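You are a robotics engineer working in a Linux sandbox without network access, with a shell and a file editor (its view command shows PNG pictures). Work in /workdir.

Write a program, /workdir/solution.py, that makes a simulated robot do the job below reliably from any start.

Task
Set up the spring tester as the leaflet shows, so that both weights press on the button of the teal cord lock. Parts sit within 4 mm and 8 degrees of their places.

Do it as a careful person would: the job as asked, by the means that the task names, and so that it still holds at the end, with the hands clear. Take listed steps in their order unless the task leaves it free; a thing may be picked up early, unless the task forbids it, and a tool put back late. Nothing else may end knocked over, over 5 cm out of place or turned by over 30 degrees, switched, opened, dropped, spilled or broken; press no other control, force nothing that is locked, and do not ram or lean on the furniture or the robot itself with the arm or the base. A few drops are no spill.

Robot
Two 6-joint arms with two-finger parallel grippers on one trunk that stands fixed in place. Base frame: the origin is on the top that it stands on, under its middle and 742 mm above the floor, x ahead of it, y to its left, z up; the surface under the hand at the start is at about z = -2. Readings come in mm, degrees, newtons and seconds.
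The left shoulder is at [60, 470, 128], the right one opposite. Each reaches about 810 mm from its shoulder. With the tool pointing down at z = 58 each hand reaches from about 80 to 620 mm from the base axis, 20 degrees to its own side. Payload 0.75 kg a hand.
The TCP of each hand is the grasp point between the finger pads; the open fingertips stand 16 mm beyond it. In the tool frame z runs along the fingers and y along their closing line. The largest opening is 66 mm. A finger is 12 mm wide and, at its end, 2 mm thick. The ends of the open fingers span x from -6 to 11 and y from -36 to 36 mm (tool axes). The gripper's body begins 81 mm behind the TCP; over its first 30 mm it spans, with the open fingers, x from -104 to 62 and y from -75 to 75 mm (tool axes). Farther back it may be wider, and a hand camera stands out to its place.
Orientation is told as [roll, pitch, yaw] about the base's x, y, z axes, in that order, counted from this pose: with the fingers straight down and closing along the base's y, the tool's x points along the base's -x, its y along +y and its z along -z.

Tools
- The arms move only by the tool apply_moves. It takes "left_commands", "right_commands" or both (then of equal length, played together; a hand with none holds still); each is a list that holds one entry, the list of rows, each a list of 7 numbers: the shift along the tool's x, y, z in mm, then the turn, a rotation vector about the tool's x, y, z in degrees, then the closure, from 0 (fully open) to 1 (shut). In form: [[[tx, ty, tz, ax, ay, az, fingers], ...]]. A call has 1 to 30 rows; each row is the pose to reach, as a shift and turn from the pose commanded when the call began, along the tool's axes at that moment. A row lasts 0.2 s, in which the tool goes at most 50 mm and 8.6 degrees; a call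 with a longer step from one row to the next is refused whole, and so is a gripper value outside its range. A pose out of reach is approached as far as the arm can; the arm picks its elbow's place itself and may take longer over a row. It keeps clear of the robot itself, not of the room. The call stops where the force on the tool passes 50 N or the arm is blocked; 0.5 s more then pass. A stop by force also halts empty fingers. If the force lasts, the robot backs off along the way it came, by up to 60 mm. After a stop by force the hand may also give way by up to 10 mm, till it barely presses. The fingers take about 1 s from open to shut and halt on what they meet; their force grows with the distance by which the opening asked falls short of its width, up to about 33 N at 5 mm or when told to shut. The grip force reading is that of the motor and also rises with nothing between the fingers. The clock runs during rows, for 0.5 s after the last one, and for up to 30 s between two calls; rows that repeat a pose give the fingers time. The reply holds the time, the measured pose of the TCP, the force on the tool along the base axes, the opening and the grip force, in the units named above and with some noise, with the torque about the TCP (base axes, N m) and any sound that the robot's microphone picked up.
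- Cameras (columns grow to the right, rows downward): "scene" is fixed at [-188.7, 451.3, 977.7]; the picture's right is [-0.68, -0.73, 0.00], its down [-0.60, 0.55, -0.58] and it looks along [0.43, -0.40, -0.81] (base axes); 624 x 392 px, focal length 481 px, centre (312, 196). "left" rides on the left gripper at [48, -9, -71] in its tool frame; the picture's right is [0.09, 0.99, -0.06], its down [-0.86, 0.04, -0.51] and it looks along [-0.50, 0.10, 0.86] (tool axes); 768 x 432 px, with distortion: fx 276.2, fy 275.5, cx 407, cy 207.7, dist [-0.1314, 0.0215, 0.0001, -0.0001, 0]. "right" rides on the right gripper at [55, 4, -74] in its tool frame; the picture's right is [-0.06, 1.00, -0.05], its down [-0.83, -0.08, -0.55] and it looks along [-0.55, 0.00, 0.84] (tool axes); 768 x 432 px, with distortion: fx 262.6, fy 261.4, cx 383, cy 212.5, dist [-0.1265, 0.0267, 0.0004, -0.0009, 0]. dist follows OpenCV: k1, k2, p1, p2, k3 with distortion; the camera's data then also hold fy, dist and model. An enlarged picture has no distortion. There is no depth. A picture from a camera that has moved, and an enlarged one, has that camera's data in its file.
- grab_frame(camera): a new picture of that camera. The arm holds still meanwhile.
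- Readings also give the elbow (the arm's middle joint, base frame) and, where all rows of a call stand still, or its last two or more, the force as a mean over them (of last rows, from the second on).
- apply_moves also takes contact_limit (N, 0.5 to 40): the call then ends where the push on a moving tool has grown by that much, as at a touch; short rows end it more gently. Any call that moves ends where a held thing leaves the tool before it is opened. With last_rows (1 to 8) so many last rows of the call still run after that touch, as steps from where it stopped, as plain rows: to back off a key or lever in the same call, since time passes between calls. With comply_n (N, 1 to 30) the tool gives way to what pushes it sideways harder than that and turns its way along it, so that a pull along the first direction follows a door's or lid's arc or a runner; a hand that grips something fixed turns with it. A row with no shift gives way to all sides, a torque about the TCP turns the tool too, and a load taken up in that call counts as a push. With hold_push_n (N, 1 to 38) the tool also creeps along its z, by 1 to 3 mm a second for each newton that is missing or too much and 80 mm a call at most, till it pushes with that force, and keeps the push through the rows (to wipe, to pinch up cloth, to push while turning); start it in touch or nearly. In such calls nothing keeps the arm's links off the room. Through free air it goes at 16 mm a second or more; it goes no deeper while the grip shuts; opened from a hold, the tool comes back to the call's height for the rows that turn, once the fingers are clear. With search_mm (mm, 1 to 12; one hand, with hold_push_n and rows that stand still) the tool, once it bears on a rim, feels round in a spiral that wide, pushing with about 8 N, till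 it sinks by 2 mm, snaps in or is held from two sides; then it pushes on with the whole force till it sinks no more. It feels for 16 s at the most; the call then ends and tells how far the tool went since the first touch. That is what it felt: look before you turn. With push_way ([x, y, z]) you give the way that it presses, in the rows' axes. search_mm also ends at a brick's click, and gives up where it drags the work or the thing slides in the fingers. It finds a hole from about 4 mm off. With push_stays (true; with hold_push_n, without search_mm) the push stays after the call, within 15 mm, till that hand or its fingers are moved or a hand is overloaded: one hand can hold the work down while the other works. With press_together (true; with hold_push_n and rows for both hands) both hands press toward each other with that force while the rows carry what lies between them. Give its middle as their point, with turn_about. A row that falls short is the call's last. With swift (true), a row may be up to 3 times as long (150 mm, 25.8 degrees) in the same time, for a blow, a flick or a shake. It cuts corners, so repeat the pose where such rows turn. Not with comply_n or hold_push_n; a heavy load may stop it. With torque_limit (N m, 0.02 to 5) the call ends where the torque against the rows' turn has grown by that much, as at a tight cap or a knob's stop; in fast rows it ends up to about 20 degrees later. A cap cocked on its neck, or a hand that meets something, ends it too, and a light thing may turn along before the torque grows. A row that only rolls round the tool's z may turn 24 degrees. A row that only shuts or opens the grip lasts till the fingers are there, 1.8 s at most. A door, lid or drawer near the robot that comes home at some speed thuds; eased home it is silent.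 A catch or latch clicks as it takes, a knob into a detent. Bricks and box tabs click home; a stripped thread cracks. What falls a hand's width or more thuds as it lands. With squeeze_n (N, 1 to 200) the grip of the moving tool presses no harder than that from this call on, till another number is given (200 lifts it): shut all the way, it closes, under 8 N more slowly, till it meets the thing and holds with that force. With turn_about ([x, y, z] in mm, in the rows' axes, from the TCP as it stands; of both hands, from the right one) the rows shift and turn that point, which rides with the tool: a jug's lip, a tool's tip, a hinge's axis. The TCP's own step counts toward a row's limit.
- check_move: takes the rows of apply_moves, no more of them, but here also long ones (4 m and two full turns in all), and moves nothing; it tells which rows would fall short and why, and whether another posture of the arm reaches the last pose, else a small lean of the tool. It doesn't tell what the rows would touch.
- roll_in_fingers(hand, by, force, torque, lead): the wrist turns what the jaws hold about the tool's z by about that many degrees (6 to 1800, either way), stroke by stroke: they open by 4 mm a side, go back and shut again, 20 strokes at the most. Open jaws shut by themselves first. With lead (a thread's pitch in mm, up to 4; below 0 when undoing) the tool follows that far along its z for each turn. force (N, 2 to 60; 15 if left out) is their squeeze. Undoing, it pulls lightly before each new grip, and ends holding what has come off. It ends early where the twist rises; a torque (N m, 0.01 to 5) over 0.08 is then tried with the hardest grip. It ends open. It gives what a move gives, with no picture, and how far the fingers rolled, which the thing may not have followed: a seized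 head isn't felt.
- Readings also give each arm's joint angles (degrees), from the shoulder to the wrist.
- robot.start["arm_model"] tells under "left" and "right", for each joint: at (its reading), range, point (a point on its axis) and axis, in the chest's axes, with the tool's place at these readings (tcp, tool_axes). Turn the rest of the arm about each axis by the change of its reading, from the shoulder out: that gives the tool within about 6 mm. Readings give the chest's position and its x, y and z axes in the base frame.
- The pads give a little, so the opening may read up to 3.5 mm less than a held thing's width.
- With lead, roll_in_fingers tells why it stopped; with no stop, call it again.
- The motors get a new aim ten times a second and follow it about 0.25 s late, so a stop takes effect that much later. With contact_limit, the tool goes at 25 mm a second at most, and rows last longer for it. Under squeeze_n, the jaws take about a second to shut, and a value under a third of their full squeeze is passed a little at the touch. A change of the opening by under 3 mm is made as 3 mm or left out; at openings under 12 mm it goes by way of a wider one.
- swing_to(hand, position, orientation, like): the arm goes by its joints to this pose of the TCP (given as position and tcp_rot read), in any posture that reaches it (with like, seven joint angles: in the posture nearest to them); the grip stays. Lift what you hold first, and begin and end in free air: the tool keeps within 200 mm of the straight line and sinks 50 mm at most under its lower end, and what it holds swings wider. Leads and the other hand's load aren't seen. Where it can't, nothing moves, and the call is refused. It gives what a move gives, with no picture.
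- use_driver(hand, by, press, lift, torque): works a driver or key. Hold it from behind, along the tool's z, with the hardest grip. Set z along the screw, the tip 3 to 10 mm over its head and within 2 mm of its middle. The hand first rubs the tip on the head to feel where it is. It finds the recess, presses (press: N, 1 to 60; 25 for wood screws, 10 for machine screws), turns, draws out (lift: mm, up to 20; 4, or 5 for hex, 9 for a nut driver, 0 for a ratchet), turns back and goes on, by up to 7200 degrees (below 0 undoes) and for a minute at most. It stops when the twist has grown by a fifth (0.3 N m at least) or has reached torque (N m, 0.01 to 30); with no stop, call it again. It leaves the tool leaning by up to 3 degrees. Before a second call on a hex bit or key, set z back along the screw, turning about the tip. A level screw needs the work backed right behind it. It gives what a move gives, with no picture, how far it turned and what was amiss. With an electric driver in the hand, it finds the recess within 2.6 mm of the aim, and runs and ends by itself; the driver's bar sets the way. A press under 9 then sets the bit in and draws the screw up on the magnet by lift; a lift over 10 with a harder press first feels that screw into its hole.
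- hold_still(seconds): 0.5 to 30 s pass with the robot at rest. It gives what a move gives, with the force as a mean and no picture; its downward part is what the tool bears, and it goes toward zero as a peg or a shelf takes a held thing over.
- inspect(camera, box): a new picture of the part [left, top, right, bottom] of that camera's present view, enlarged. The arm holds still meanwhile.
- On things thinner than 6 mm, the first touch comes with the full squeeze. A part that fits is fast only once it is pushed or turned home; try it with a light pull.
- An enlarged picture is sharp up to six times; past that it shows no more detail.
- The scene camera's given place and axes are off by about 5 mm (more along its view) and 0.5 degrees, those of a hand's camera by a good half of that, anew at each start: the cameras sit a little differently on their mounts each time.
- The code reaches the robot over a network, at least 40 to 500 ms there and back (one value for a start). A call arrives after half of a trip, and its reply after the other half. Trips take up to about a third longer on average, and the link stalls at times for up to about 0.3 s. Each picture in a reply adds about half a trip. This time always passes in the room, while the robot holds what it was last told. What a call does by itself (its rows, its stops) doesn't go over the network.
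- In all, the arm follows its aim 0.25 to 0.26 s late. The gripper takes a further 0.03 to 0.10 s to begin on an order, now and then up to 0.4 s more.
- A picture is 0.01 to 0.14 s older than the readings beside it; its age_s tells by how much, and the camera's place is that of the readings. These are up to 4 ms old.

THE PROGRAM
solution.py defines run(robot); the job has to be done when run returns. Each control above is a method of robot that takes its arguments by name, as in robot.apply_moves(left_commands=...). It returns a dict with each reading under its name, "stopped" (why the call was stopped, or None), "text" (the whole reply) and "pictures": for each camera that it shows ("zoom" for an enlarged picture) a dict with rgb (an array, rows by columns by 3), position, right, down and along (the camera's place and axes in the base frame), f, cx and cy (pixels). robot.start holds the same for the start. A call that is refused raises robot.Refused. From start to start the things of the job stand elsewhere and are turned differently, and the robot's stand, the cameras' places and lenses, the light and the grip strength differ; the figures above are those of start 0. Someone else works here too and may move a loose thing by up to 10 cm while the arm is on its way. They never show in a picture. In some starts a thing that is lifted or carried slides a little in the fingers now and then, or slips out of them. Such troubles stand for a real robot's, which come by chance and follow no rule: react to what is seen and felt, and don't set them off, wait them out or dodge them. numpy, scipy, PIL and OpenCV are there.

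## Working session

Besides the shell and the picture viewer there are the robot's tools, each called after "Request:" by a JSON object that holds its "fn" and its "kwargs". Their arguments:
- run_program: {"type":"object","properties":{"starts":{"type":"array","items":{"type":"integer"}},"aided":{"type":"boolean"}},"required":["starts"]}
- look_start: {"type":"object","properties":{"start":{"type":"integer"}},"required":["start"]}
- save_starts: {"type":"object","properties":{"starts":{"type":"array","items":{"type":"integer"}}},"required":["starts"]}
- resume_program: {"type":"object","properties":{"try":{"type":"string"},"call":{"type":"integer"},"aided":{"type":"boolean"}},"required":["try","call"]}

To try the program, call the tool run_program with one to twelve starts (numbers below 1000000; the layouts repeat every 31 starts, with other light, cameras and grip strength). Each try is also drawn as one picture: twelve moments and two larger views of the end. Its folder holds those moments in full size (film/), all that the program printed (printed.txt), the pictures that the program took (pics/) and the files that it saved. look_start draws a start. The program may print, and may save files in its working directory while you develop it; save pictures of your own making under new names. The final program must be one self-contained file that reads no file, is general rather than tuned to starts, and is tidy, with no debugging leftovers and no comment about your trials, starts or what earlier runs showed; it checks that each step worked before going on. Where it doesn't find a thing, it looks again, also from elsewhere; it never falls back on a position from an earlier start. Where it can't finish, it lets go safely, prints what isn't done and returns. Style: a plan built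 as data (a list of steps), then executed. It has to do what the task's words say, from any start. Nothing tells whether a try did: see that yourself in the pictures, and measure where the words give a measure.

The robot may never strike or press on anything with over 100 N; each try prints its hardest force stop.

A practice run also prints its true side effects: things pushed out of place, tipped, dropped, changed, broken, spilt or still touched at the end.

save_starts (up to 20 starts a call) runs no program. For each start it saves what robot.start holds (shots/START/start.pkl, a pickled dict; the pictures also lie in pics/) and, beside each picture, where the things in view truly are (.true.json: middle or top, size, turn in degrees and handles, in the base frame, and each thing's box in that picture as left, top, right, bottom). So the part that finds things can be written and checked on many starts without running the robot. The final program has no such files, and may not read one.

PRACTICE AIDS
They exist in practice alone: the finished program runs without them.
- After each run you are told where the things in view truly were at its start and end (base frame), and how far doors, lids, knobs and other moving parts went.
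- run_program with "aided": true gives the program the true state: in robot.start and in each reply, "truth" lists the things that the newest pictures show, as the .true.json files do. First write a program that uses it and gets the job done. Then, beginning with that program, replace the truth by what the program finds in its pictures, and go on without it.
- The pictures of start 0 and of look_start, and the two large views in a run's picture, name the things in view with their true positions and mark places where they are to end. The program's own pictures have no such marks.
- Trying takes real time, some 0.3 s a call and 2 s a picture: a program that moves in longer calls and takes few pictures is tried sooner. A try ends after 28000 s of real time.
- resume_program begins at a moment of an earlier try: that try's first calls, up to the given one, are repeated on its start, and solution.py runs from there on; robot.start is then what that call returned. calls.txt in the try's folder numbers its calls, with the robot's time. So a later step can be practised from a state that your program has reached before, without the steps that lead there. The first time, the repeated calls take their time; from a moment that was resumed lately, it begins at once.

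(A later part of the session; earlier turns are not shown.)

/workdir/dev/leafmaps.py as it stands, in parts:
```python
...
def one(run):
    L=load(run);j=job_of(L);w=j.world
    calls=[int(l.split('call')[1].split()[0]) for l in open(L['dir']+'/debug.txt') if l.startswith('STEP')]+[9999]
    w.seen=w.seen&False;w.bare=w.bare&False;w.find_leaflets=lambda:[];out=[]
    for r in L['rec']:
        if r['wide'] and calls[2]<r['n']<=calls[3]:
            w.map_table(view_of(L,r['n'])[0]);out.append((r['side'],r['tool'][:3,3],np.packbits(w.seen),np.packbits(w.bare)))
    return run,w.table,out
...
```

```bash
cd /workdir; ls; cat dev/leafmaps.py; grep -n "find_leaflets" -n src/*.py; wc -l src/*.py
```

```text
build.sh
debug.txt
dev
pics
runs
shots
solution.py
src
start0
tools
v
exec(open('/workdir/dev/lib.py').read())
from multiprocessing import Pool
TRUE=defaultdict(dict)
for f in glob.glob('/workdir/shots/*/pics/*.true.json'):
    T=json.load(open(f));T=T if isinstance(T,list) else T['things']
    for x in T:
        if x['name']=='leaflet':TRUE[int(f.split('/')[3])%31][x['centre'][1]<-300]=frame(turn((x['yaw']+90)*Z),np.array(x['centre'])-132*Z)@shift(-96.5*X)
for k,(x,y,yaw) in {2:(520,-528,-101),3:(408,-554,-118),4:(522,-634,-70),5:(615,-529,-86),6:(533,-575,-86),10:(505,-569,-45),11:(473,-726,-113),12:(563,-546,-122),13:(531,-606,-109),15:(525,-680,-93),16:(552,-504,-88),17:(394,-727,-79),19:(585,-589,-65),20:(540,-610,-86),22:(562,-628,-96),23:(629,-551,-52),24:(635,-579,-82),25:(550,-551,-59),27:(434,-558,-85),28:(513,-644,-108),29:(603,-546,-77)}.items():
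    TRUE[k].setdefault(True,frame(turn((yaw+90)*Z),(x,y,-5))@shift(-96.5*X))
def one(run):
    L=load(run);j=job_of(L);w=j.world
    calls=[int(l.split('call')[1].split()[0]) for l in open(L['dir']+'/debug.txt') if l.startswith('STEP')]+[9999]
    w.seen=w.seen&False;w.bare=w.bare&False;w.find_leaflets=lambda:[];out=[]
    for r in L['rec']:
        if r['wide'] and calls[2]<r['n']<=calls[3]:
            w.map_table(view_of(L,r['n'])[0]);out.append((r['side'],r['tool'][:3,3],np.packbits(w.seen),np.packbits(w.bare)))
    return run,w.table,out
R=[f.split('/')[-2] for f in sorted(glob.glob('/workdir/runs/0[45]*/log.pkl')) if 'LEAFLETS' in open(f[:-7]+'debug.txt').read()]+['031_start134','031_start138','030_start107','030_start127','035_start26']
with Pool(2) as p:M=p.map(one,R)
pickle.dump((dict(TRUE),M),open('/workdir/dev/leafmaps.pkl','wb'));print(len(M))
for k in sorted(TRUE):print(k,[(as_six(P)[[0,1,5]].round().tolist(),carry(P,[135,215 if s else -215,268]).round()[:2].tolist()) for s,P in sorted(TRUE[k].items())])
src/e_world.py:82:        self.leaflets = BACK_ROW + self.find_leaflets()
src/e_world.py:84:    def find_leaflets(self):
src/e_world.py:105:        self.leaflets = self.find_leaflets()
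   96 src/a_geom.py
  229 src/b_arm.py
  202 src/c_shapes.py
  177 src/d_vision.py
  235 src/e_world.py
  558 src/f_job.py
 1497 total
```

```bash
cd /workdir; cat src/e_world.py
```

```text
# ---------------------------------------------------------------- what is where, and how to get there

PINCH = np.array([3.0, 0, 14.5])  # the gripping point between the fingertips
SPARE = 10.0  # how much wider than a thing the fingers open
Move = namedtuple("Move", "cost arm tool width goal")


def leaning(tilts):
    """Tool poses that point down and lean, with the camera's side low for positive tilts."""
    return frame(turns_about(1, -np.asarray(tilts, float)) @ TOOL_DOWN)


def aloft(tools, rise, kind):
    """Tool poses that much higher, from which the camera sees past a held thing."""
    aside = np.maximum(kind.aside[0], kind.aside[1] * tools[..., 2:3, 0])
    return shift(rise * Z - aside * unit(tools[..., :3, 0] * (1, 1, 0))) @ tools


HOLDS = leaning(np.arange(-135, 136, 7.5)) @ shift(-PINCH)
BACK_ROW = [shift((380, y, 0)) for y in (-420, 0, 420)]


class World:
    def __init__(self, arms):
        self.arms, self.workers = arms, []  # both arms, and those that are calibrated
        self.things = [Thing(kind) for kind in (BASE, RACK, BRIDGE, WEIGHT, WEIGHT, ROD, NEST, POST, POST, LOCK)]
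        self.base, self.rack, self.rod = (self.loose(kind)[0] for kind in (BASE, RACK, ROD))
        self.table = 0.0
        self.shunned = []  # arms and postures in which the present step has failed
        self.seen, self.bare = np.zeros((2, *MAP.shape[:2]), bool)
        # Until the table has been looked over, tall things may stand anywhere and leaflets all along the back.
        self.room, self.leaflets, self.mapped = np.zeros(MAP.shape[:2]), BACK_ROW, False

    def loose(self, kind):
        return [thing for thing in self.things if thing.kind is kind and thing.seat is None]

    def known(self):
        return [thing for thing in self.things if thing.score]

    def solids(self, *but):
        return [(TRUNK, np.eye(4))] + [(thing.shape, thing.pose) for thing in self.known() if thing not in but]

    def rivals(self, kind, pose):
        """The things, known to lie at a pose, that could be mistaken for one of a kind."""
        return [thing for thing in self.known() if kind in STEEL and thing.kind in STEEL and thing.seat is None
                and norm((thing.middle() - carry(pose, kind.shape.middle))[:2]) < 1.3 * thing.kind.size + 3]

    def is_mistaken(self, kind, pose):
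        """Whether what looks like a loose part is a fitted one, or a picture on a leaflet."""
        middle = carry(pose, kind.shape.middle)
        fitted = [carry(holder.pose, place) for holder in self.things for other, place in holder.bears if other is kind]
        return (any(norm(place - middle) < 12 for place in fitted)
                or self.mapped and any(LEAFLET.gap(carry(inverse(leaflet), middle)) < -3 for leaflet in self.leaflets))

    def note(self, thing, sighting):
        thing.pose, thing.score = sighting.pose, sighting.score
        if thing is self.base and self.rod.seat is not None:
            self.rod.pose = thing.pose @ self.rod.seat
        elif thing.seat is not None:
            thing.seat = inverse(self.base.pose) @ thing.pose

    def attach(self, thing, holder, x, z):
        """From now on a fitted part counts as a piece of its holder; the rod, which sways, stays apart."""
        if thing is self.rod:
            thing.seat = inverse(holder.pose) @ thing.pose
        else:
            holder.kind = replace(holder.kind, shape=holder.shape.joined(thing.shape, x, z))
            holder.bears.append((thing.kind, thing.shape.middle + (x, 0, z)))
            self.things.remove(thing)

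    def top_at(self, place, kind):
        """The height of what a thing would lie on at a place: the table, or a larger flat thing."""
        return self.table + max([0] + [
            thing.kind.deck for thing in self.known() if thing.shape.lines and thing.kind.size > kind.size + 5
            and thing.shape.gap(carry(inverse(thing.pose), (*place[:2], self.table + 7))) < 0])

    def map_table(self, view):
        tints, covered = view.from_above(self.table)
        covered[covered] = view.shows(MAP[covered] + self.table * Z, self.solids())
        self.seen |= covered
        self.bare |= covered & (blurred(is_table(*tints[:2]), 3) > 0.7)
        self.leaflets = BACK_ROW + self.find_leaflets()

    def find_leaflets(self):
        """The poses of the two leaflets, as far as their front feet have been seen."""
        bare, covered = self.bare.astype(np.float32), (self.seen & ~self.bare).astype(np.float32)
        around = box(*[np.arange(-95, 96) * CELL] * 2, [0]).reshape(191, 191, 3)
        yaws, merits = np.arange(-40, 41, 2.0), []
        for yaw in yaws:
            depth, side, _ = np.moveaxis(around @ turn(yaw * Z), 2, 0)
            front, foot, under = (((abs(side) < 210) & (depth > a) & (depth < b)).astype(np.float32)
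                                  for a, b in ((-15, 0), (0, 15), (6, 180)))
            merits.append(np.minimum(cv2.filter2D(bare, -1, front), cv2.filter2D(covered, -1, foot))
                          - cv2.filter2D(bare, -1, foot + 0.3 * under) - 0.5 * cv2.filter2D(covered, -1, front))
        merits = np.array(merits) * (abs(MAP[..., 0] - 430) < 150)
        leaflets = []
        while len(leaflets) < 2 and merits.max() > 60:
            best, row, column = np.unravel_index(merits.argmax(), merits.shape)
            leaflets.append(frame(turn(yaws[best] * Z), MAP[row, column] + self.table * Z))
            merits *= abs(MAP[..., 1] - MAP[row, column, 1]) > 390
        return leaflets

    def map_obstacles(self):
        """Ends the survey: whatever covers the table, other than the things of the job, counts as clutter."""
        self.leaflets = self.find_leaflets()
        clutter = (blurred(self.seen & ~self.bare, 5) > 0.7) | (blurred(self.seen, 40) < 0.05)
        for shape, pose in self.solids():
            for z in (5, 38):
                clutter &= shape.gap(carry(inverse(pose), MAP + (self.table + z) * Z)) > 14
        self.room, self.mapped = CELL * cv2.distanceTransform(np.uint8(~clutter), cv2.DIST_L2, 5), True

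    def gaps(self, arm, q, hand, *but, now=False):
        """How far the arm stays from each obstacle (rows) in each posture (columns).

        The other hand counts where it is `now`, or else at its home, to which it will have gone.
        """
        centres, radii = arm.body(q, hand)
        cells = np.clip((centres[..., :2] - MAP[0, 0, :2]) / CELL + 0.5, 0, np.array(MAP.shape[:2]) - 1).astype(int)
        height, clutter = centres[..., 2] - self.table, 42 if self.mapped else 100
        room = self.room[cells[..., 0], cells[..., 1]]
        gaps = [height + 3, -FENCE.gap(centres), np.maximum(room - 4, height - clutter)]
        for shape, pose in (*self.solids(*but), *[(LEAFLET, pose) for pose in self.leaflets],
                            *[(HAND, other.tool() if now else other.home) for other in self.arms if other is not arm]):
            local = carry(inverse(pose), centres)
            gap = norm(local - shape.middle, axis=-1) - shape.radius
            close = gap < radii + 30
            gap[close] = shape.gap(local[close])
            gaps.append(gap)
        return (np.array(gaps) - radii).min(-1)

    def strain(self, arm, tools, hand, *but, margin=12.0):
        """How awkward and how cramped tool poses are; infinite for those that can't be taken."""
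        q = arm.solve(tools)
        slack = np.minimum(q - LOWEST, HIGHEST - q)
        possible = (slack > 0).all(-1) & (tools[..., 2, 2] < -0.1)
        q, slack, tools = q[possible], slack[possible], tools[possible]
        gaps = self.gaps(arm, q, hand, *but)
        cramped = np.maximum(1 - gaps / margin, 0) ** 2 + 2 * np.maximum(1 - 6 * gaps / margin, 0) ** 2
        cramped[gaps < -2] = np.inf
        awkward = (np.maximum(1 - slack / 20, 0) ** 2).sum(1) + (q[:, 3] / 150) ** 2 + (q[:, 5] / 220) ** 2
        awkward += (np.maximum(38 - q[:, 2], 0) / 10) ** 2  # a stretched arm aims badly
        awkward += sum(2 * np.exp(-(norm(q - posture, axis=1) / 25) ** 2)
                       for failed, posture in self.shunned if failed is arm)
        cost = np.full(possible.shape, np.inf)
        cost[possible] = cramped.sum(0) + awkward + 2 * (tools[:, 2, 0] + 0.2) ** 2 + 10 * tools[:, 2, 1] ** 2
        return cost

    def vantages(self, arm, points, distance, hand, *but):
        """Tool poses from which the camera looks at one of the points past the fingertips, and their costs.

        Where the arm reaches only a few, the camera also looks sideways and from farther off.
        """
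        facing = shift(np.reshape(points, (-1, 1, 1, 3))) @ ANY_SPIN[::2, None] @ leaning([-30, -10, 10, 30])
        for sideways, least in ((0, 0), (0.3, 260), (0.3, 320), (0.4, 380), (0.4, 440)):
            rays = max(distance, least) * unit(box([-0.27], np.unique(sideways * np.arange(-2, 3)), [1]))
            tools = (facing.reshape(-1, 1, 4, 4) @ shift(-arm.mount[:3, 3] - rays)).reshape(-1, 4, 4)
            costs = self.strain(arm, tools, hand, *but, margin=40.0)
            if (costs < 4).sum() >= 8:
                break
        return tools[costs < 4], costs[costs < 4]

    def route(self, arm, goal, hand, *but):
        """Closely spaced postures that lead to a tool pose clear of everything, or None."""
        start, end = arm.q, arm.solve(goal)
        wanted = np.minimum(self.gaps(arm, np.array([start, end]), hand, *but, now=True).min(1) - 1, 20)
        lowest = min(arm.tool()[2, 3], goal[2, 3])
        if norm((goal - arm.tool())[:2, 3]) > 50 or abs(end - start).max() > 30:
            lowest = self.table + 110 + hand[:, 2].max()
        best = (-np.inf, None)
        detours = itertools.product((0, 40, 90, 140, 190), (0, 60, 130, 200, -61), *[(0, -35, -80)] * 2)
        for rise, inward, *ends in sorted(detours, key=norm):
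            first, last = arm.raised(start, lowest + rise, ends[0]), arm.raised(end, lowest + rise, ends[1])
            corners = [start, first, arm.raised((first + last) / 2, lowest + rise, inward), last, end]
            way = np.vstack([np.linspace(a, b, 30) for a, b in zip(corners, corners[1:])])
            gaps = self.gaps(arm, way, hand, *but, now=True).min(1)
            if (gaps >= wanted).all():
                return way
            best = max(best, ((gaps - np.minimum(wanted - 2, 4)).min(), way), key=lambda option: option[0])
        return best[1] if best[0] >= 0 else None

    def access(self, arm, tools, width, thing, rise):
        """The cost of coming down onto tool poses from that much higher."""
        hand = hand_balls(min(width + SPARE, WIDEST))
        costs = self.strain(arm, tools, hand, thing)
        for higher in (shift(rise / 2 * Z) @ tools, shift(rise * Z) @ tools, aloft(tools, rise, thing.kind)):
            possible = np.isfinite(costs)
            costs[possible] = np.maximum(costs[possible], self.strain(arm, higher[possible], hand, thing))
        return costs

    def holds(self, thing, pose, rise=30.0, travel=0.0):
        """For each arm, grip and tilt: the best tool pose for holding a thing at a pose, and its cost."""
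        shape = (len(self.workers), len(thing.kind.grips), len(HOLDS))
        tools, costs = np.zeros((*shape, 4, 4)), np.zeros(shape)
        for (i, arm), (j, (grip, width)) in itertools.product(enumerate(self.workers), enumerate(thing.kind.grips)):
            options = pose @ np.array(thing.kind.spins)[:, None] @ nudge(grip) @ HOLDS
            cost = self.access(arm, options, width, thing, rise) + 0.2 * j + grip[3] / 30
            cost += travel * arm.travel(options)
            tools[i, j], costs[i, j] = options[cost.argmin(0), range(len(HOLDS))], cost.min(0)
        return tools, costs

    def free_poses(self, thing):
        """Ways to lay a thing down on clear stretches of the table."""
        places = MAP[::6, ::6].reshape(-1, 3) + self.table * Z
        gaps = [shape.gap(carry(inverse(pose), places + z * Z)) for shape, pose in self.solids(thing) for z in (5, 38)]
        room = np.min([(self.room * self.bare)[::6, ::6].ravel(), *gaps], 0)
        merit = np.minimum(room, 80) - 0.15 * norm(places - (230, 0, 0), axis=1)
        merit[room <= thing.shape.radius + 8] = -np.inf
        for _ in range(7):
            if np.isfinite(merit.max()):
                place = places[merit.argmax()]
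                merit[norm(places - place, axis=1) < 70] = -np.inf
                for rest in thing.kind.parks:
                    stands = abs(turn(rest)[2, 2]) > 0.99 and not thing.shape.lines
                    for yaw in range(0, 360, 360 if stands else 45):
                        yield thing.kind.lying(rest, yaw, place)

    def plan(self, thing, goal, rise, travel):
        """The best way to take a thing to its goal, or else to a place on the table that leads on to it."""
        tools, taking = self.holds(thing, thing.pose, travel=travel)
        placing = self.holds(thing, goal, rise)
        placing = placing[1] + 60 * placing[0][..., 2, 0] ** 4

        def best(costs, pose):
            arm, grip, tilt = np.unravel_index(costs.argmin(), costs.shape)
            return Move(costs.min(), self.workers[arm], tools[arm, grip, tilt], thing.kind.grips[grip][1], pose)

        moves = [best(taking + placing, None)]
        if moves[0].cost > 6:
            relays = [(pose, self.holds(thing, pose)[1] + 1.5) for pose in self.free_poses(thing)]
            for _ in range(3):
                placing = np.min([placing] + [there + (there + placing).min() for _, there in relays], 0)
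            moves += [best(taking + there + (there + placing).min(), pose) for pose, there in relays]
        return min(moves, key=lambda move: move.cost)
```

```bash
cd /workdir; python - <<'E'
s=open('dev/leafmaps.py').read()
s=s.replace("def one(run):\n","def one(run):\n    try:return one_(run)\n    except Exception as e:print(run,repr(e))\ndef one_(run):\n")
s=s.replace("M=p.map(one,R)","M=[m for m in p.map(one,R) if m]")
open('dev/leafmaps.py','w').write(s)
E
time python dev/leafmaps.py; cat dev/lib.py; grep -n "LEAFLET\b" src/*.py
```

```text
043_start25 KeyError('left')
55
0 [([467.0, 20.0, -3.0], [590.0, -202.0]), ([388.0, -544.0, -7.0], [548.0, -347.0])]
1 [([511.0, 80.0, -4.0], [630.0, -144.0]), ([423.0, -519.0, -6.0], [580.0, -319.0])]
2 [([511.0, 57.0, -1.0], [642.0, -161.0]), ([425.0, -510.0, -11.0], [599.0, -324.0])]
3 [([453.0, 24.0, -12.0], [540.0, -214.0]), ([323.0, -509.0, -28.0], [543.0, -382.0])]
4 [([490.0, -131.0, 0.0], [626.0, -346.0]), ([431.0, -667.0, 20.0], [485.0, -419.0])]
5 [([415.0, 181.0, 12.0], [591.0, -1.0]), ([519.0, -536.0, 4.0], [638.0, -312.0])]
6 [([459.0, 59.0, 7.0], [619.0, -138.0]), ([437.0, -582.0, 4.0], [556.0, -358.0])]
7 [([401.0, 124.0, -8.0], [505.0, -107.0]), ([398.0, -680.0, 2.0], [525.0, -461.0])]
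8 [([386.0, 228.0, 19.0], [583.0, 68.0]), ([518.0, -479.0, -8.0], [682.0, -284.0])]
9 [([472.0, 66.0, 0.0], [606.0, -149.0])]
10 [([493.0, 138.0, -3.0], [616.0, -84.0]), ([437.0, -637.0, 45.0], [380.0, -390.0])]
11 [([464.0, -89.0, -8.0], [568.0, -320.0]), ([384.0, -688.0, -23.0], [592.0, -543.0])]
12 [([443.0, 7.0, 7.0], [603.0, -190.0]), ([481.0, -495.0, -32.0], [710.0, -384.0])]
13 [([408.0, 71.0, 12.0], [584.0, -111.0]), ([440.0, -575.0, -19.0], [637.0, -415.0])]
14 [([442.0, 118.0, -5.0], [558.0, -108.0]), ([283.0, -543.0, 17.0], [349.0, -298.0])]
15 [([513.0, 56.0, -1.0], [644.0, -162.0]), ([429.0, -675.0, -3.0], [575.0, -467.0])]
16 [([400.0, 1.0, 7.0], [560.0, -196.0]), ([456.0, -507.0, 2.0], [583.0, -288.0])]
17 [([462.0, -154.0, -7.0], [570.0, -384.0]), ([299.0, -745.0, 11.0], [391.0, -509.0])]
18 [([485.0, 139.0, -12.0], [572.0, -99.0]), ([383.0, -607.0, 9.0], [482.0, -374.0])]
19 [([490.0, -75.0, 8.0], [654.0, -270.0]), ([498.0, -630.0, 25.0], [529.0, -378.0])]
20 [([510.0, -30.0, -1.0], [641.0, -248.0]), ([444.0, -617.0, 4.0], [563.0, -393.0])]
21 [([480.0, 106.0, -9.0], [579.0, -127.0]), ([369.0, -462.0, -27.0], [587.0, -332.0])]
22 [([420.0, -83.0, 4.0], [569.0, -288.0]), ([466.0, -618.0, -6.0], [623.0, -418.0])]
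23 [([445.0, 161.0, 16.0], [634.0, -8.0]), ([553.0, -610.0, 38.0], [527.0, -358.0])]
24 [([472.0, 138.0, -2.0], [599.0, -81.0]), ([539.0, -592.0, 8.0], [643.0, -361.0])]
25 [([447.0, 124.0, -6.0], [559.0, -104.0]), ([467.0, -601.0, 31.0], [472.0, -347.0])]
26 [([485.0, 132.0, -8.0], [589.0, -99.0]), ([370.0, -479.0, -20.0], [571.0, -323.0])]
27 [([473.0, 105.0, -6.0], [585.0, -123.0]), ([338.0, -566.0, 5.0], [454.0, -340.0])]
28 [([475.0, -43.0, 9.0], [642.0, -234.0]), ([421.0, -614.0, -18.0], [616.0, -451.0])]
29 [([440.0, 69.0, 10.0], [610.0, -119.0]), ([509.0, -568.0, 13.0], [592.0, -328.0])]
30 [([451.0, 16.0, 4.0], [600.0, -189.0]), ([501.0, -631.0, 6.0], [613.0, -403.0])]
import glob,pickle,json,sys,time
for _f in sorted(glob.glob('/workdir/src/*.py')): exec(compile(open(_f).read(),_f,'exec'))
np.set_printoptions(suppress=True,precision=2,linewidth=200)
from PIL import Image
def sv(name,ims,cols=1,scale=1):
    h=max(i.shape[0] for i in ims);w=max(i.shape[1] for i in ims)
    M=np.zeros((h*((len(ims)+cols-1)//cols),w*cols,3),np.uint8)
    for k,i in enumerate(ims):M[k//cols*h:k//cols*h+i.shape[0],k%cols*w:k%cols*w+i.shape[1]]=i
    if scale!=1:M=cv2.resize(M,None,fx=scale,fy=scale,interpolation=cv2.INTER_AREA)
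    Image.fromarray(M).save(name)
def crop(v,shape,pose,size=400,txt='',blockers=(),gamma=.65,dots=True):
    c=v.project(carry(pose,shape.corners));m=(c.min(0)+c.max(0))/2;h=min((c.max(0)-c.min(0)).max()*.58+3,450)
    k=size/2/h;M=np.array([[k,0,size/2-k*m[0]],[0,k,size/2-k*m[1]]])
    im=cv2.warpAffine((255*(v.image/255)**gamma).astype('u1'),M,(size,size),flags=cv2.INTER_CUBIC)
    if dots:
        p,n,_=v.outline(shape,pose,blockers)
        for u in (v.project(carry(pose,p))-m)*k+size/2: cv2.circle(im,tuple(np.round(u*16).astype(int).tolist()),10,(255,0,255),-1,cv2.LINE_AA,4)
    cv2.putText(im,txt,(3,14),0,.45,(255,255,0),1,cv2.LINE_AA)
    return im
KIND={k.name:k for k in(BASE,RACK,BRIDGE,WEIGHT,ROD,NEST,POST,LOCK)}
SH={'tester base':BASE,'brass nest':NEST,'cord lock':LOCK,'tester post':POST,'guide bridge':BRIDGE,'push rod':ROD,'ring weight':WEIGHT,'tester rack':RACK}
SH={k:v.shape for k,v in SH.items()}
def true_pose(x,truth=()):
    sh=SH[x['name']]
    if x['name']=='cord lock':
        b=[t for t in truth if t['name']=='teal lock button']
        ax=-unit(np.array(b[0]['axis'])) if b else -turn(Z*x['yaw'])[:,0]
        return frame(swing(Z,ax),np.array(x['centre'])-8*ax)
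    return frame(turn(Z*x['yaw']),np.array(x['centre'])-sh.middle[2]*Z)
def level(shape,pose): return shift(carry(pose,shape.middle))

def load(run):
    d=glob.glob(f'/workdir/runs/{run}')[0];L=pickle.load(open(d+'/log.pkl','rb'));L['dir']=d;L['by']={r['n']:r for r in L['rec']}
    F=sorted(glob.glob(d+'/pics/*_zoom.png'),key=lambda f:int(f.split('/')[-1].split('_')[0]))
    if len(F)!=len(L['rec']):print('pictures',len(F),len(L['rec']))
    for r,f in zip(L['rec'],F):r['file']=f
    return L
def view_of(L,n):
    r=L['by'][n];p=dict(r['pic']);p['rgb']=np.array(Image.open(r['file']).convert('RGB'))
    return View(p,r['camera'],(finger_shape(r['opening']),r['tool']),r['greens'] if 'greens' in r else [r['green']]),r
def blockers_of(f): return [(KIND[k].shape if isinstance(k,str) else Shape(*k),p) for k,p in f['blockers']]
def kind_of(f): return replace(KIND[f['kind']],shape=Shape(*f['shape'])) if 'shape' in f else KIND[f['kind']]
class Fake:
    def __init__(s,start): s.start=start
def job_of(L):
    j=Job(Fake(L['start']));w=j.world;S=L['survey']
    for a,(o,m) in zip(j.arms,L['cal']):
        a.offsets,a.mount=o,m;a.q=a.solve(frame(TOOL_DOWN,(320,.9*a.shoulder[1],330)))
    for t,(n,p,s) in zip(w.things,S['things']):t.pose,t.score=p,s
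    w.seen,w.bare,w.room,w.leaflets,w.table,w.mapped=S['seen'],S['bare'],S['room'].astype(float),S['leaflets'],S['table'],True
    return j
def swing(a,b): return turn(unit(np.cross(a,b))*angle_between(a,b))
src/c_shapes.py:111:LEAFLET = Shape([np.vstack([box((0, 193), (-215, 215), (-10, 3)), box([135], (-215, 215), [268])])])
src/e_world.py:53:                or self.mapped and any(LEAFLET.gap(carry(inverse(leaflet), middle)) < -3 for leaflet in self.leaflets))
src/e_world.py:122:        for shape, pose in (*self.solids(*but), *[(LEAFLET, pose) for pose in self.leaflets],
real	2m45.013s
user	4m56.090s
sys	0m20.058s
```

```bash
cd /workdir; cat src/f_job.py
```

```text
# ---------------------------------------------------------------- the job

# How far a thing may be from where it is expected: three shifts and three turns.
UNCALIBRATED = (12, 12, 12, 3, 3, 6)
SPOTTED = (6, 6, 4, 1, 1, 8)
FALLEN = (6, 6, 5, 4, 4, 8)
KNOWN = (3, 3, 4, 0.6, 0.6, 3)
SWAYING = (3, 3, 3, 2, 2, 1)
JUST_SEEN = (1, 1, 0.5, 0.1, 0.1, 0.5)
SEATED = (1.5, 1.5, 3, 2, 2, 2)
HELD_FAST = (1, 0.7, 1, 0.5, 1, 0.5)
SLIPPED = (2.5, 0.7, 2.5, 1, 4, 1)
# How far an arm may be from its readings: six joint angles, then the camera's shifts and turns.
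ARM_DOUBT = np.array([1.5, 0.5, 0.5, 4, 1.5, 1.7, 2.5, 2.5, 2.5, 0.25, 0.25, 0.25])
# The least scores of a thing: where it is expected, after a long search, and at first sight.
CONFIRMED, LIKELY, SURE = 0.33, 0.48, 0.58


def score_of(sighting):
    return sighting.score


class Job:
    def __init__(self, robot):
        self.robot = robot
        self.arms = [Arm(robot, "left"), Arm(robot, "right")]
        self.world = World(self.arms)
        self.arm = self.arms[0]  # the one at work; the other waits at its side
        self.aimed = (self.arm, self.arm.q)  # where it was last sent
        self.kind, self.holder, self.seat, self.depth = None, None, None, 0.0  # the fitting at hand
        self.held, self.grip, self.width = None, None, 0.0  # the thing in the fingers, its pose in the tool, its width
        self.origin, self.relay = None, None  # where it was picked up, and where it is to lie for a better hold

    # ---- moving

    def hand(self):
        """Balls that fill the working hand and what it holds."""
        if self.held is None:
            return hand_balls(self.arm.opening)
        points = carry(self.grip, self.held.shape.edges(100 * X, 12)[0])
        return np.vstack([hand_balls(self.width), np.insert(points, 3, 3.0, axis=1)])

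    def go(self, tool):
        self.aimed = (self.arm, self.arm.solve(tool))
        way = self.world.route(self.arm, tool, self.hand(), self.held)
        if way is None:
            raise Trouble(f"the {self.arm.side} arm has no clear way")
        self.arm.glide(way)
        if norm((self.arm.tool() - tool)[:3, 3]) > 15:
            raise Trouble(f"the {self.arm.side} arm fell short of its goal")

    def visit(self, tools, merits):
        """Goes to the best of some tool poses that there is a clear way to, and tells which it is."""
        for best in np.argsort(-merits)[:8]:
            if self.world.route(self.arm, tools[best], self.hand(), self.held) is not None:
                self.go(tools[best])
                return best
        raise Trouble(f"the {self.arm.side} hand has no room to look from")

    def rise(self, height):
        start = self.arm.tool()
        self.arm.follow(np.array([self.arm.raised(self.arm.q, start[2, 3] + up)
                                  for up in height * np.linspace(0, 1, int(height / 6) + 3)[1:] ** 1.5]))

    def use(self, arm):
        if arm is not self.arm:
            self.go(self.arm.home)
            self.arm = arm

    def park_both(self):
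        for arm in sorted(self.arms, key=lambda arm: -arm.tool()[2, 3]):
            self.arm = arm
            arm.bend_elbow()
            self.go(arm.home)

    # ---- looking

    def look(self, shape=None, pose=None, margin=12):
        """A picture from the working hand: enlarged round a shape, or whole."""
        arm, points = self.arm, None
        arm.come_to_rest()
        if shape is not None:
            points = (carry(pose, shape.corners)[:, None] + box(*[(-margin, margin)] * 2, [0])).reshape(-1, 3)
        picture = self.robot.inspect(camera=arm.side, box=arm.window(points))["pictures"]["zoom"]
        if self.held:
            self.held.pose = arm.tool() @ self.grip
        view = View(picture, arm.tool() @ arm.mount, (finger_shape(arm.opening), arm.tool()), arm.greens)
        if shape is None:
            view.sample_green()
        return view

    def sight(self, thing, doubt):
        """Measures a thing where it is expected, and tells whether it is there."""
        view, others, sightings = self.look(thing.shape, thing.pose), self.world.solids(thing), []
        if view.outline(thing.shape, thing.pose, others)[2] < 0.2:  # a mere corner doesn't tell how far down it is
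            doubt = (*doubt[:2], 0.5, *doubt[3:])
        for farther in np.outer((0, -1, 1), doubt[2] * unit(thing.middle() - view.camera[:3, 3])):
            sightings.append(view.locate(thing.kind, shift(farther) @ thing.pose, shift(thing.middle()), doubt, others))
            if sightings[0].score > SURE:
                break
        sighting = max(sightings, key=score_of)
        if sighting.score > CONFIRMED:
            self.world.note(thing, sighting)
        return sighting.score > CONFIRMED

    def suspects(self, view, kind, yaws=(0, 180)):
        """For each place in a whole picture where a thing of a kind may be, its possible poses, marked if fallen."""
        world = self.world
        seats = [self.goal(), shift(self.depth * Z) @ self.goal()] if kind is self.kind else []
        if kind is POST and world.rack.score:
            seats += list(world.rack.pose @ shift(RACK_HOLES))
        for pose in seats:
            if view.shows(carry(pose, np.outer((0.3, 1), kind.shape.height * Z))).all():
                yield [(pose, False)]
        for place, yaw in itertools.islice(view.patches(kind, world.table + kind.deck - 3), 4):
            lift = world.top_at(place, kind) - world.table
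            place = place + world.table * Z + lift * (view.camera[:3, 3] - place) / view.camera[2, 3]
            yield [(kind.lying(rest, yaw + more, place), number > 0) for number, rest in enumerate(kind.rests)
                   for more in (yaws if abs(turn(rest)[0, 2]) > 0.1 else kind.headings)]

    def examine(self, kind, guesses, doubt):
        """The best fit among the guesses at one place, in an enlarged picture."""
        view = self.look(kind.shape, guesses[0][0], 20)
        others = self.world.solids(*self.world.loose(kind))
        sightings = []
        for guess, fallen in guesses:
            pose = guess
            for _ in range(2):
                pivot = shift(carry(pose, kind.shape.middle))
                sighting = view.locate(kind, pose, pivot, FALLEN if fallen else doubt, others)
                pose = sighting.pose
                if sighting.score < 0.15:
                    break
            score = sighting.score * (0.85 if fallen else 1) * min(1, sighting.share / 0.55) + 0.12 * kind.plain
            afloat = carry(pose, kind.shape.corners)[:, 2].min() - carry(guess, kind.shape.corners)[:, 2].min()
            sightings.append(sighting._replace(score=score - (afloat / (9 * doubt[2])) ** 2))
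        return max(sightings, key=score_of)

    def spot(self, view, thing, doubt):
        """Notes and returns the best sighting of a thing in a whole picture, if there is a convincing one."""
        sightings = [self.examine(thing.kind, guesses, doubt) for guesses in self.suspects(view, thing.kind)]
        best = max((sighting for sighting in sightings if sighting.score > 0.55), key=score_of, default=None)
        if best:
            self.world.note(thing, best)
        return best

    def scan(self, view, effort, earlier):
        """Looks in a whole picture for what is missing.

        Effort 1 tries more poses; effort 2 also takes poorer fits, the `earlier` ones of this search included.
        """
        world = self.world
        yaws, least = range(0, 360, 180 if effort < 1 else 30), SURE if effort < 2 else LIKELY
        if world.rack.score and not all(map(score_of, world.loose(POST))):  # it may be another rack, or have been moved
            self.spot(view, world.rack, SPOTTED)
        for kind in dict.fromkeys(thing.kind for thing in world.things if not thing.score):
            earlier[kind] += [self.examine(kind, guesses, SPOTTED) for guesses in self.suspects(view, kind, yaws)
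                              if all(rival.score < 0.7 for rival in world.rivals(kind, guesses[0][0]))]
            for sighting in sorted(earlier[kind], key=score_of, reverse=True):
                missing = [thing for thing in world.loose(kind) if not thing.score]
                rivals = world.rivals(kind, sighting.pose)
                convincing = sighting.score > max([least, *map(score_of, rivals)])
                if missing and convincing and not world.is_mistaken(kind, sighting.pose):
                    world.note(missing[0], sighting)
                    for rival in rivals:
                        rival.score = 0.0

    def coverage(self, arm, tools, places):
        """Which places (columns) the camera sees well from each tool pose (rows), past the fingers and their load."""
        cameras = tools @ arm.mount
        rays = unit(places - cameras[:, None, :3, 3])
        right, down, along = np.moveaxis(rays @ cameras[:, :3, :3], 2, 0)
        side, top = 0.8 * arm.lens["cx"] / arm.lens["f"], -0.78 * arm.lens["cy"] / arm.lens["f"]
        tip = carry(inverse(arm.mount), PINCH)
        bottom = max(tip[1] / tip[2] - 0.1, top + 0.25)
        sees = (abs(right) < side * along) & (down > top * along) & (down < bottom * along) & (rays[..., 2] < -0.76)
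        if self.held:
            corners = carry(inverse(arm.mount) @ self.grip, self.held.shape.corners)
            low, high = (corners / corners[:, 2:]).min(0) - 0.1, (corners / corners[:, 2:]).max(0) + 0.1
            sees &= (down < low[1] * along) | (right < low[0] * along) | (right > high[0] * along)
        return sees

    def sweep(self, arms, near=None):
        """Yields whole pictures, each of where most is still unseen, and the share that has never been seen."""
        world = self.world
        places = box(range(40, 560, 20), range(-480, 450, 20), [world.table])
        places = places[TRUNK.gap(places) > 10]
        need, fresh = np.ones(len(places)), np.ones(len(places), bool)
        if near is not None:
            need = 0.003 + np.exp(-(norm((places - near)[:, :2], axis=1) / 110) ** 2)
        aims = box(range(100, 500, 75), range(-350, 351, 100), [world.table])
        choices = []
        for arm in arms:
            tools, costs = world.vantages(arm, aims, 370, self.hand(), self.held)
            choices.append((arm, tools, costs, self.coverage(arm, tools, places)))
        for _ in range(24):
            gains = [sees @ need / (4 + costs + 0.005 * arm.travel(tools) + 3 * (arm is not self.arm))
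                     * (world.gaps(arm, arm.solve(tools), self.hand(), self.held).min(0) > 15)
                     for arm, tools, costs, sees in choices]
            which = np.argmax([gain.max(initial=0) for gain in gains])
            arm, tools, costs, sees = choices[which]
            self.use(arm)
            if not self.held and arm.opening < WIDEST - 5:
                arm.fingers(WIDEST)
            best = self.visit(tools, gains[which])
            need[sees[best]] *= 0.1
            fresh &= ~sees[best]
            costs += 4 * (norm((tools - tools[best])[:, :3, 3], axis=1) < 60)
            yield self.look(), fresh.mean()

    def seek(self, thing):
        """Searches for a thing and its like, first round where it was last seen."""
        alike, earlier = self.world.loose(thing.kind), defaultdict(list)
        for lost in alike:
            lost.score = 0.0
        arms = [self.arm] if self.held else self.world.workers
        for number, (view, _) in enumerate(self.sweep(arms, None if thing.pose is None else thing.middle())):
            self.scan(view, number // 3, earlier)
            if (all if number < 12 else any)(lost.score for lost in alike):
                return
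        raise Trouble(f"the {thing.kind.name} is nowhere to be seen")

    def calibrate(self):
        """Learns the joints' and cameras' errors and the table's height by viewing the base from many sides.

        An arm that is too far off for that takes no part in the job.
        """
        world, records = self.world, []
        if not any(self.spot(view, world.base, UNCALIBRATED) for view, _ in self.sweep(self.arms, 200 * X)):
            raise Trouble("the base is nowhere to be seen")

        def adopt(values):
            for arm, errors in zip(self.arms, values[:24].reshape(2, 12) * ARM_DOUBT):
                arm.offsets, arm.mount = errors[:6], arm.told_mount @ nudge(errors[6:])
            world.base.pose = frame(turn(values[27] * Z), values[24:27])

        def misfit(values):
            adopt(values)
            return np.concatenate([values[:24], [values[26] / 10]] + [
                weight @ as_six(inverse(world.base.pose @ pivot) @ arm.tool(q) @ arm.mount @ seen @ pivot)
                for arm, q, seen, pivot, weight in records])

        values = np.concatenate([np.zeros(24), world.base.pose[:3, 3], [heading(world.base.pose[:3, 0])]])
        world.workers = [arm for arm in self.arms
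                         if len(world.vantages(arm, world.base.middle(), 230, self.hand())[0]) >= 8]
        for arm in sorted(world.workers, key=lambda arm: arm is not self.arm):
            self.use(arm)
            visited = []
            for distance in (320, 260, *[230] * 12):
                tools, costs = world.vantages(arm, world.base.middle(), distance, self.hand())
                novelty = [norm((arm.solve(tools) - q) * (1, 1, 1, 1, 1, 0.4), axis=1) for q in visited]
                self.visit(tools, np.min(novelty or [0], 0) / 25 - costs)
                visited.append(arm.q)
                sighting = self.spot(self.look(), world.base, UNCALIBRATED)
                if sighting:
                    pivot = inverse(sighting.pose) @ shift(carry(sighting.pose, BASE.shape.middle))
                    spread = inverse(sighting.certainty) + np.diag([0.16] * 3 + [0.06] * 3)
                    weight = np.linalg.cholesky(inverse(spread)).T
                    records.append((arm, arm.q, inverse(arm.tool() @ arm.mount) @ sighting.pose, pivot, weight))
                    values = least_squares(misfit, values, loss="soft_l1", f_scale=2.0, ftol=1e-4).x
                    adopt(values)
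                    world.table = values[26]
                    errors = norm(misfit(values)[25:].reshape(-1, 6), axis=1)
                    if sum(error < 6 for error, record in zip(errors, records) if record[0] is arm) >= 8:
                        break
            else:
                raise Trouble(f"the {arm.side} hand's views of the base disagree")

    def survey(self):
        """Finds all the parts and the obstacles."""
        earlier = defaultdict(list)
        for number, (view, unseen) in enumerate(self.sweep(self.world.workers)):
            self.scan(view, number // 4 - 2, earlier)
            self.world.map_table(view)
            if unseen < 0.04 and all(thing.score for thing in self.world.things):
                break
        self.world.map_obstacles()

    # ---- handling

    def hover(self, thing, tool):
        """The pose straight above a grasp from which the fingertips are clear of the thing."""
        return shift((carry(thing.pose, thing.shape.corners)[:, 2].max() - carry(tool, PINCH)[2] + 22) * Z) @ tool

    def goal(self):
        return self.holder.pose @ self.seat

    def choose(self, travel):
        """The part to fetch and the way to take it. One that lies at the seat comes first."""
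        parts = self.world.loose(self.kind)
        if not all(thing.score for thing in parts):
            self.seek(min(parts, key=score_of))
        parts = list(filter(score_of, parts))
        parts = [thing for thing in parts if norm((thing.middle() - self.goal()[:3, 3])[:2]) < 60] or parts
        thing, move = min(((thing, self.world.plan(thing, self.goal(), self.depth + 15, travel)) for thing in parts),
                          key=lambda option: option[1].cost)
        if not np.isfinite(move.cost):
            thing.score = 0.0
            raise Trouble(f"no hand can get at the {thing.kind.name}")
        return thing, move

    def approach(self):
        """Brings a hand over a part, looking and planning again until the plan holds from close by."""
        world, looks = self.world, 0
        for _ in range(7):
            thing, move = self.choose(travel=0.002 * max(looks ** 3, 1))
            above = self.hover(thing, move.tool)
            if looks and move.arm is self.arm and abs(as_six(inverse(self.arm.tool()) @ above)).max() < 9:
                return thing, move
            self.use(move.arm)
            if abs(self.arm.opening - move.width - SPARE) > 3:
                self.arm.fingers(move.width + SPARE)
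            self.go(above)
            looks += 1
            if not self.sight(thing, KNOWN):
                thing.score, looks = 0.0, 0
            for other in world.things:
                if looks and other is not thing and other.score and other.seat is None and other.shape.gap(
                        carry(inverse(other.pose) @ move.tool, PINCH)) < move.width / 2 + 25:
                    self.sight(other, KNOWN)
        raise Trouble(f"the {thing.kind.name} is not where it is seen from afar")

    def take(self, thing, move):
        arm, above = self.arm, self.hover(thing, move.tool)
        arm.settle(above, within=1.2)
        arm.line(move.tool, step=6)
        arm.settle(move.tool, within=0.7)
        arm.fingers(move.width - 2, rows=5)
        arm.fingers(0)
        self.held, self.grip, self.width = thing, inverse(arm.tool()) @ thing.pose, move.width
        self.origin, self.relay = thing.pose, move.goal
        self.check_grip()
        arm.load = thing.kind.weight
        self.rise(above[2, 3] - move.tool[2, 3])
        self.measure_grip()

    def check_grip(self):
        if not -4 < self.arm.opening - self.width < 1.5:
            raise Trouble(f"the fingers do not hold the {self.held.kind.name}")

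    def measure_grip(self):
        """Sees how the held thing sits in the fingers now."""
        self.check_grip()
        thing = self.held
        view = self.look(thing.shape, self.arm.tool() @ self.grip)
        pivot = self.arm.tool() @ shift(PINCH)

        def slipped(x, z, tip, doubt=SLIPPED):
            pose = pivot @ nudge(np.array([x, 0, z, 0, tip, 0])) @ inverse(pivot) @ thing.pose
            return view.locate(thing.kind, pose, pivot, doubt, self.world.solids(thing))

        sighting = slipped(0, 0, 0, HELD_FAST)
        for slips in (box([0], [0], (0, -8, 8)), box((-7, 0, 7), (-7, 0, 7), range(-45, 46, 15))):
            sighting = max([sighting, *itertools.starmap(slipped, slips)], key=lambda sighting: sighting.support)
            if sighting.score > LIKELY:
                break
        if sighting.score < CONFIRMED:
            raise Trouble(f"the {thing.kind.name} can't be made out in the fingers")
        thing.pose, self.grip = sighting.pose, inverse(self.arm.tool()) @ sighting.pose

    def tool_for(self, goal, rise):
        """Among the like poses of the held thing at a goal, the one that suits the arm best."""
        poses = goal @ np.array(self.held.kind.spins)
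        tools = poses @ inverse(self.grip)
        costs = self.world.access(self.arm, tools, self.width, self.held, rise) + 0.001 * self.arm.travel(tools)
        return poses[costs.argmin()], costs.min()

    def release(self):
        """Opens the fingers and draws them up clear of what they held."""
        arm, thing = self.arm, self.held
        thing.pose, self.held, arm.load = arm.tool() @ self.grip, None, 0.0
        arm.fingers(self.width + SPARE, rows=4)
        self.rise((self.hover(thing, arm.tool()) - arm.tool())[2, 3])

    def wiggle(self, tool):
        """Circles round a pose under a light push, so that chamfers can draw the held thing in."""
        phase = np.linspace(0, 1, 22)
        circle = 1.5 * np.sin(np.pi * phase)[:, None] * turns_about(2, 900 * phase)[..., 0]
        self.arm.follow(self.arm.solve(shift(circle) @ tool), press=3.0)

    def lower(self, tool_at, heights):
        """Steps down through heights until something holds the hand up, and tells the height reached."""
        for height in heights:
            self.arm.line(tool_at(height), step=4)
            lag = (self.arm.tool() - tool_at(height))[2, 3]
            if lag > 4.5:
                break
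        return height + lag

    def put_down(self, goal=None):
        """Lays what the hand holds at a goal, or else on a clear stretch of the table, or else where it came from."""
        if self.held is None:
            return
        wishes = [[shift(lift * Z) @ goal] for lift in (0, 4, 8) if goal is not None]
        for poses in (*wishes, self.world.free_poses(self.held), [self.origin]):
            options = [self.tool_for(pose, 30) for pose in poses]
            pose, cost = min(options, key=lambda option: option[1], default=(None, np.inf))
            if np.isfinite(cost):
                break
        self.go(shift(30 * Z) @ pose @ inverse(self.grip))
        self.measure_grip()
        tool = pose @ inverse(self.grip)
        self.lower(lambda height: shift(height * Z) @ tool, np.arange(12, -20, -2.5))
        self.release()

    def lookout(self, tool):
        """A tool pose as it is or, where the held thing hides too much of the holder, the best one near it."""
        arm, thing, holder, fingers = self.arm, self.held, self.holder, finger_shape(self.arm.opening)

        def merit(offset):
            there = shift(offset) @ tool
            view = View(arm.lens, there @ arm.mount, (fingers, there), arm.greens)
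            share = view.outline(holder.shape, holder.pose, [(thing.shape, there @ self.grip)])[2]
            return min(share, 0.3) - norm(offset) / 1000

        if merit(0 * Z) > 0.2:
            return tool
        offsets = box(*[range(-90, 91, 30)] * 2, (0, 45))
        costs = self.world.strain(arm, shift(np.linspace(0, offsets, 8)) @ tool, self.hand(), thing)
        return shift(max(offsets[costs.max(0) <= costs[0] + 1.5], key=merit)) @ tool

    def insert(self):
        """Lines the held thing up by eye over its seat, and lowers it in."""
        arm, thing, base, holder, depth = self.arm, self.held, self.world.base, self.holder, self.depth
        for _ in range(3):
            pose, cost = self.tool_for(self.goal(), depth + 15)
            if not np.isfinite(cost):
                self.put_down()
                raise Trouble(f"the {thing.kind.name} can't reach its seat as it is held")
            before = holder.pose
            self.go(self.lookout(aloft(pose @ inverse(self.grip), depth + 15, thing.kind)))
            if not self.sight(holder, KNOWN if holder is base else SWAYING):
                self.seek(base)
            elif norm((holder.pose - before)[:3, 3]) < 10:
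                break
        else:
            raise Trouble(f"the {holder.kind.name} is not where it is seen from afar")
        seat = inverse(before) @ pose

        def tool_at(height):
            return holder.pose @ shift((height + thing.kind.short) * Z) @ seat @ inverse(self.grip)

        self.measure_grip()
        arm.line(tool_at(depth + 15), step=8, free=True)
        arm.line(tool_at(depth + 5), step=4, free=True)
        if holder is base:
            self.sight(base, JUST_SEEN)
        self.measure_grip()
        mating = box((-42, 42) if thing.kind is BRIDGE else [0], [0], [0])
        arm.settle(tool_at(depth + 2.5), within=0.6, points=carry(self.grip, mating), tries=8)
        heights = np.array([*np.arange(depth, max(depth - 7, 0.5), -2), *np.arange(depth - 11, 3, -7), -0.5])
        height = self.lower(tool_at, heights)
        for _ in range(2):
            if height > 1.8:
                self.wiggle(tool_at(height - 1))
                height = self.lower(tool_at, heights[heights < height - 2])
        if height > 3:
            arm.line(tool_at(depth + 6), step=4)
            raise Trouble(f"the {thing.kind.name} caught on the rim")
        self.release()
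        self.rise(max(tool_at(depth + 10)[2, 3] - arm.tool()[2, 3], 1))
        self.sight(holder, JUST_SEEN if holder is base else SWAYING)
        thing.pose = holder.pose @ seat

    def is_seated(self, thing):
        error = inverse(self.goal()) @ thing.pose
        off = carry(error, thing.shape.middle) - thing.shape.middle
        return norm(off[:2]) < 3 and abs(off[2]) < 3.5 and min(
            angle_between(error[:3, 2], spin[:3, 2]) for spin in thing.kind.spins) < 6

    def fit(self, kind, x, z, depth):
        """Fetches a part, lowers it by `depth` to its place on the base or the rod, and sees that it sits there."""
        world, thing = self.world, self.held
        self.kind, self.seat, self.depth = kind, shift((x, 0, z)), depth
        self.holder = world.rod if kind is WEIGHT else world.base
        for _ in range(6):
            if self.held is None:
                thing, move = self.approach()
                if self.is_seated(thing):
                    break
                self.take(thing, move)
            if self.relay is not None:
                self.put_down(self.relay)
                continue
            self.insert()
            if self.sight(thing, SEATED) and self.is_seated(thing):
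                break
        else:
            raise Trouble(f"the {kind.name} is not seen in its seat")
        world.attach(thing, self.holder, x, z)

    def check_tester(self):
        """Looks in under the bridge: the cord lock has to be there, with the loaded rod standing on its button."""
        world, base, rod = self.world, self.world.base, self.world.rod
        lock = carry(base.pose, box((-2, 0, 2), (-2, 0, 2), range(33, 42)))
        tools, costs = world.vantages(self.arm, lock[-1], 230, self.hand())
        across = unit((tools @ self.arm.mount)[:, :3, 3] - lock[-1]) @ base.pose[:3, 1]
        self.visit(tools, 30 * abs(across) - costs)
        if not (self.sight(base, KNOWN) and self.sight(rod, SEATED)) or abs(rod.seat[2, 3] - 42) > 3.5:
            raise Trouble("the loaded rod is not seen at the button's height")
        view = self.look(base.shape, base.pose)
        if LOCK.colour(*view.at(view.tints, view.project(lock)).T).mean() < 0.15:
            raise Trouble("the cord lock is not seen under the rod")

    def recover(self, failures):
        """Draws the hand up. It opens if it has lost what it held, and gives up a hold that keeps failing."""
        self.world.shunned.append(self.aimed)
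        if self.held and not -4 < self.arm.opening - self.width < 1.5:
            self.held.pose, self.held.score = self.arm.tool() @ self.grip, 0.0
            self.held, self.arm.load = None, 0.0
            self.arm.fingers(min(max(self.arm.opening, self.width) + SPARE, WIDEST))
        if self.arm.tool()[2, 3] < 220:
            self.rise(40)
        if failures % 3 == 0:
            self.put_down()


Step = namedtuple("Step", "name action details", defaults=[()])
PLAN = [
    Step("raise both hands", Job.park_both),
    Step("measure the arms against the base", Job.calibrate),
    Step("find the parts", Job.survey),
    Step("nest into the base's pocket", Job.fit, (NEST, 0, 12, 6)),
    Step("cord lock into the nest, button up", Job.fit, (LOCK, 0, 20, 8)),
    Step("first post into the base", Job.fit, (POST, -42, 8.5, 9.5)),
    Step("second post into the base", Job.fit, (POST, 42, 8.5, 9.5)),
    Step("bridge onto the posts", Job.fit, (BRIDGE, 0, 58, 9.5)),
    Step("push rod through the bridge", Job.fit, (ROD, 0, 43.5, 28.5)),
    Step("first weight onto the rod", Job.fit, (WEIGHT, 0, 41, 50)),
    Step("second weight onto the rod", Job.fit, (WEIGHT, 0, 59, 32)),
    Step("check the tester from the side", Job.check_tester),
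    Step("take both hands away", Job.park_both),
]


def attempt(job, step, tries=12):
    """Does a step, recovering and trying again where it fails, and tells whether it worked."""
    job.world.shunned.clear()
    for number in range(tries):
        try:
            if number:
                job.recover(number)
            step.action(job, *step.details)
            return True
        except Exception as trouble:  # whatever it is, the job must end with the part laid down and the hands clear
            print(f"{step.name}: {trouble}")
    return False


def run(robot):
    job = Job(robot)
    for number, step in enumerate(PLAN):
        if not attempt(job, step):
            attempt(job, Step("lay the part down", Job.put_down), 2)
            attempt(job, PLAN[-1], 2)
            print("Not done: " + "; ".join(step.name for step in PLAN[number:]))
            return
    print("The spring tester is set up.")
```

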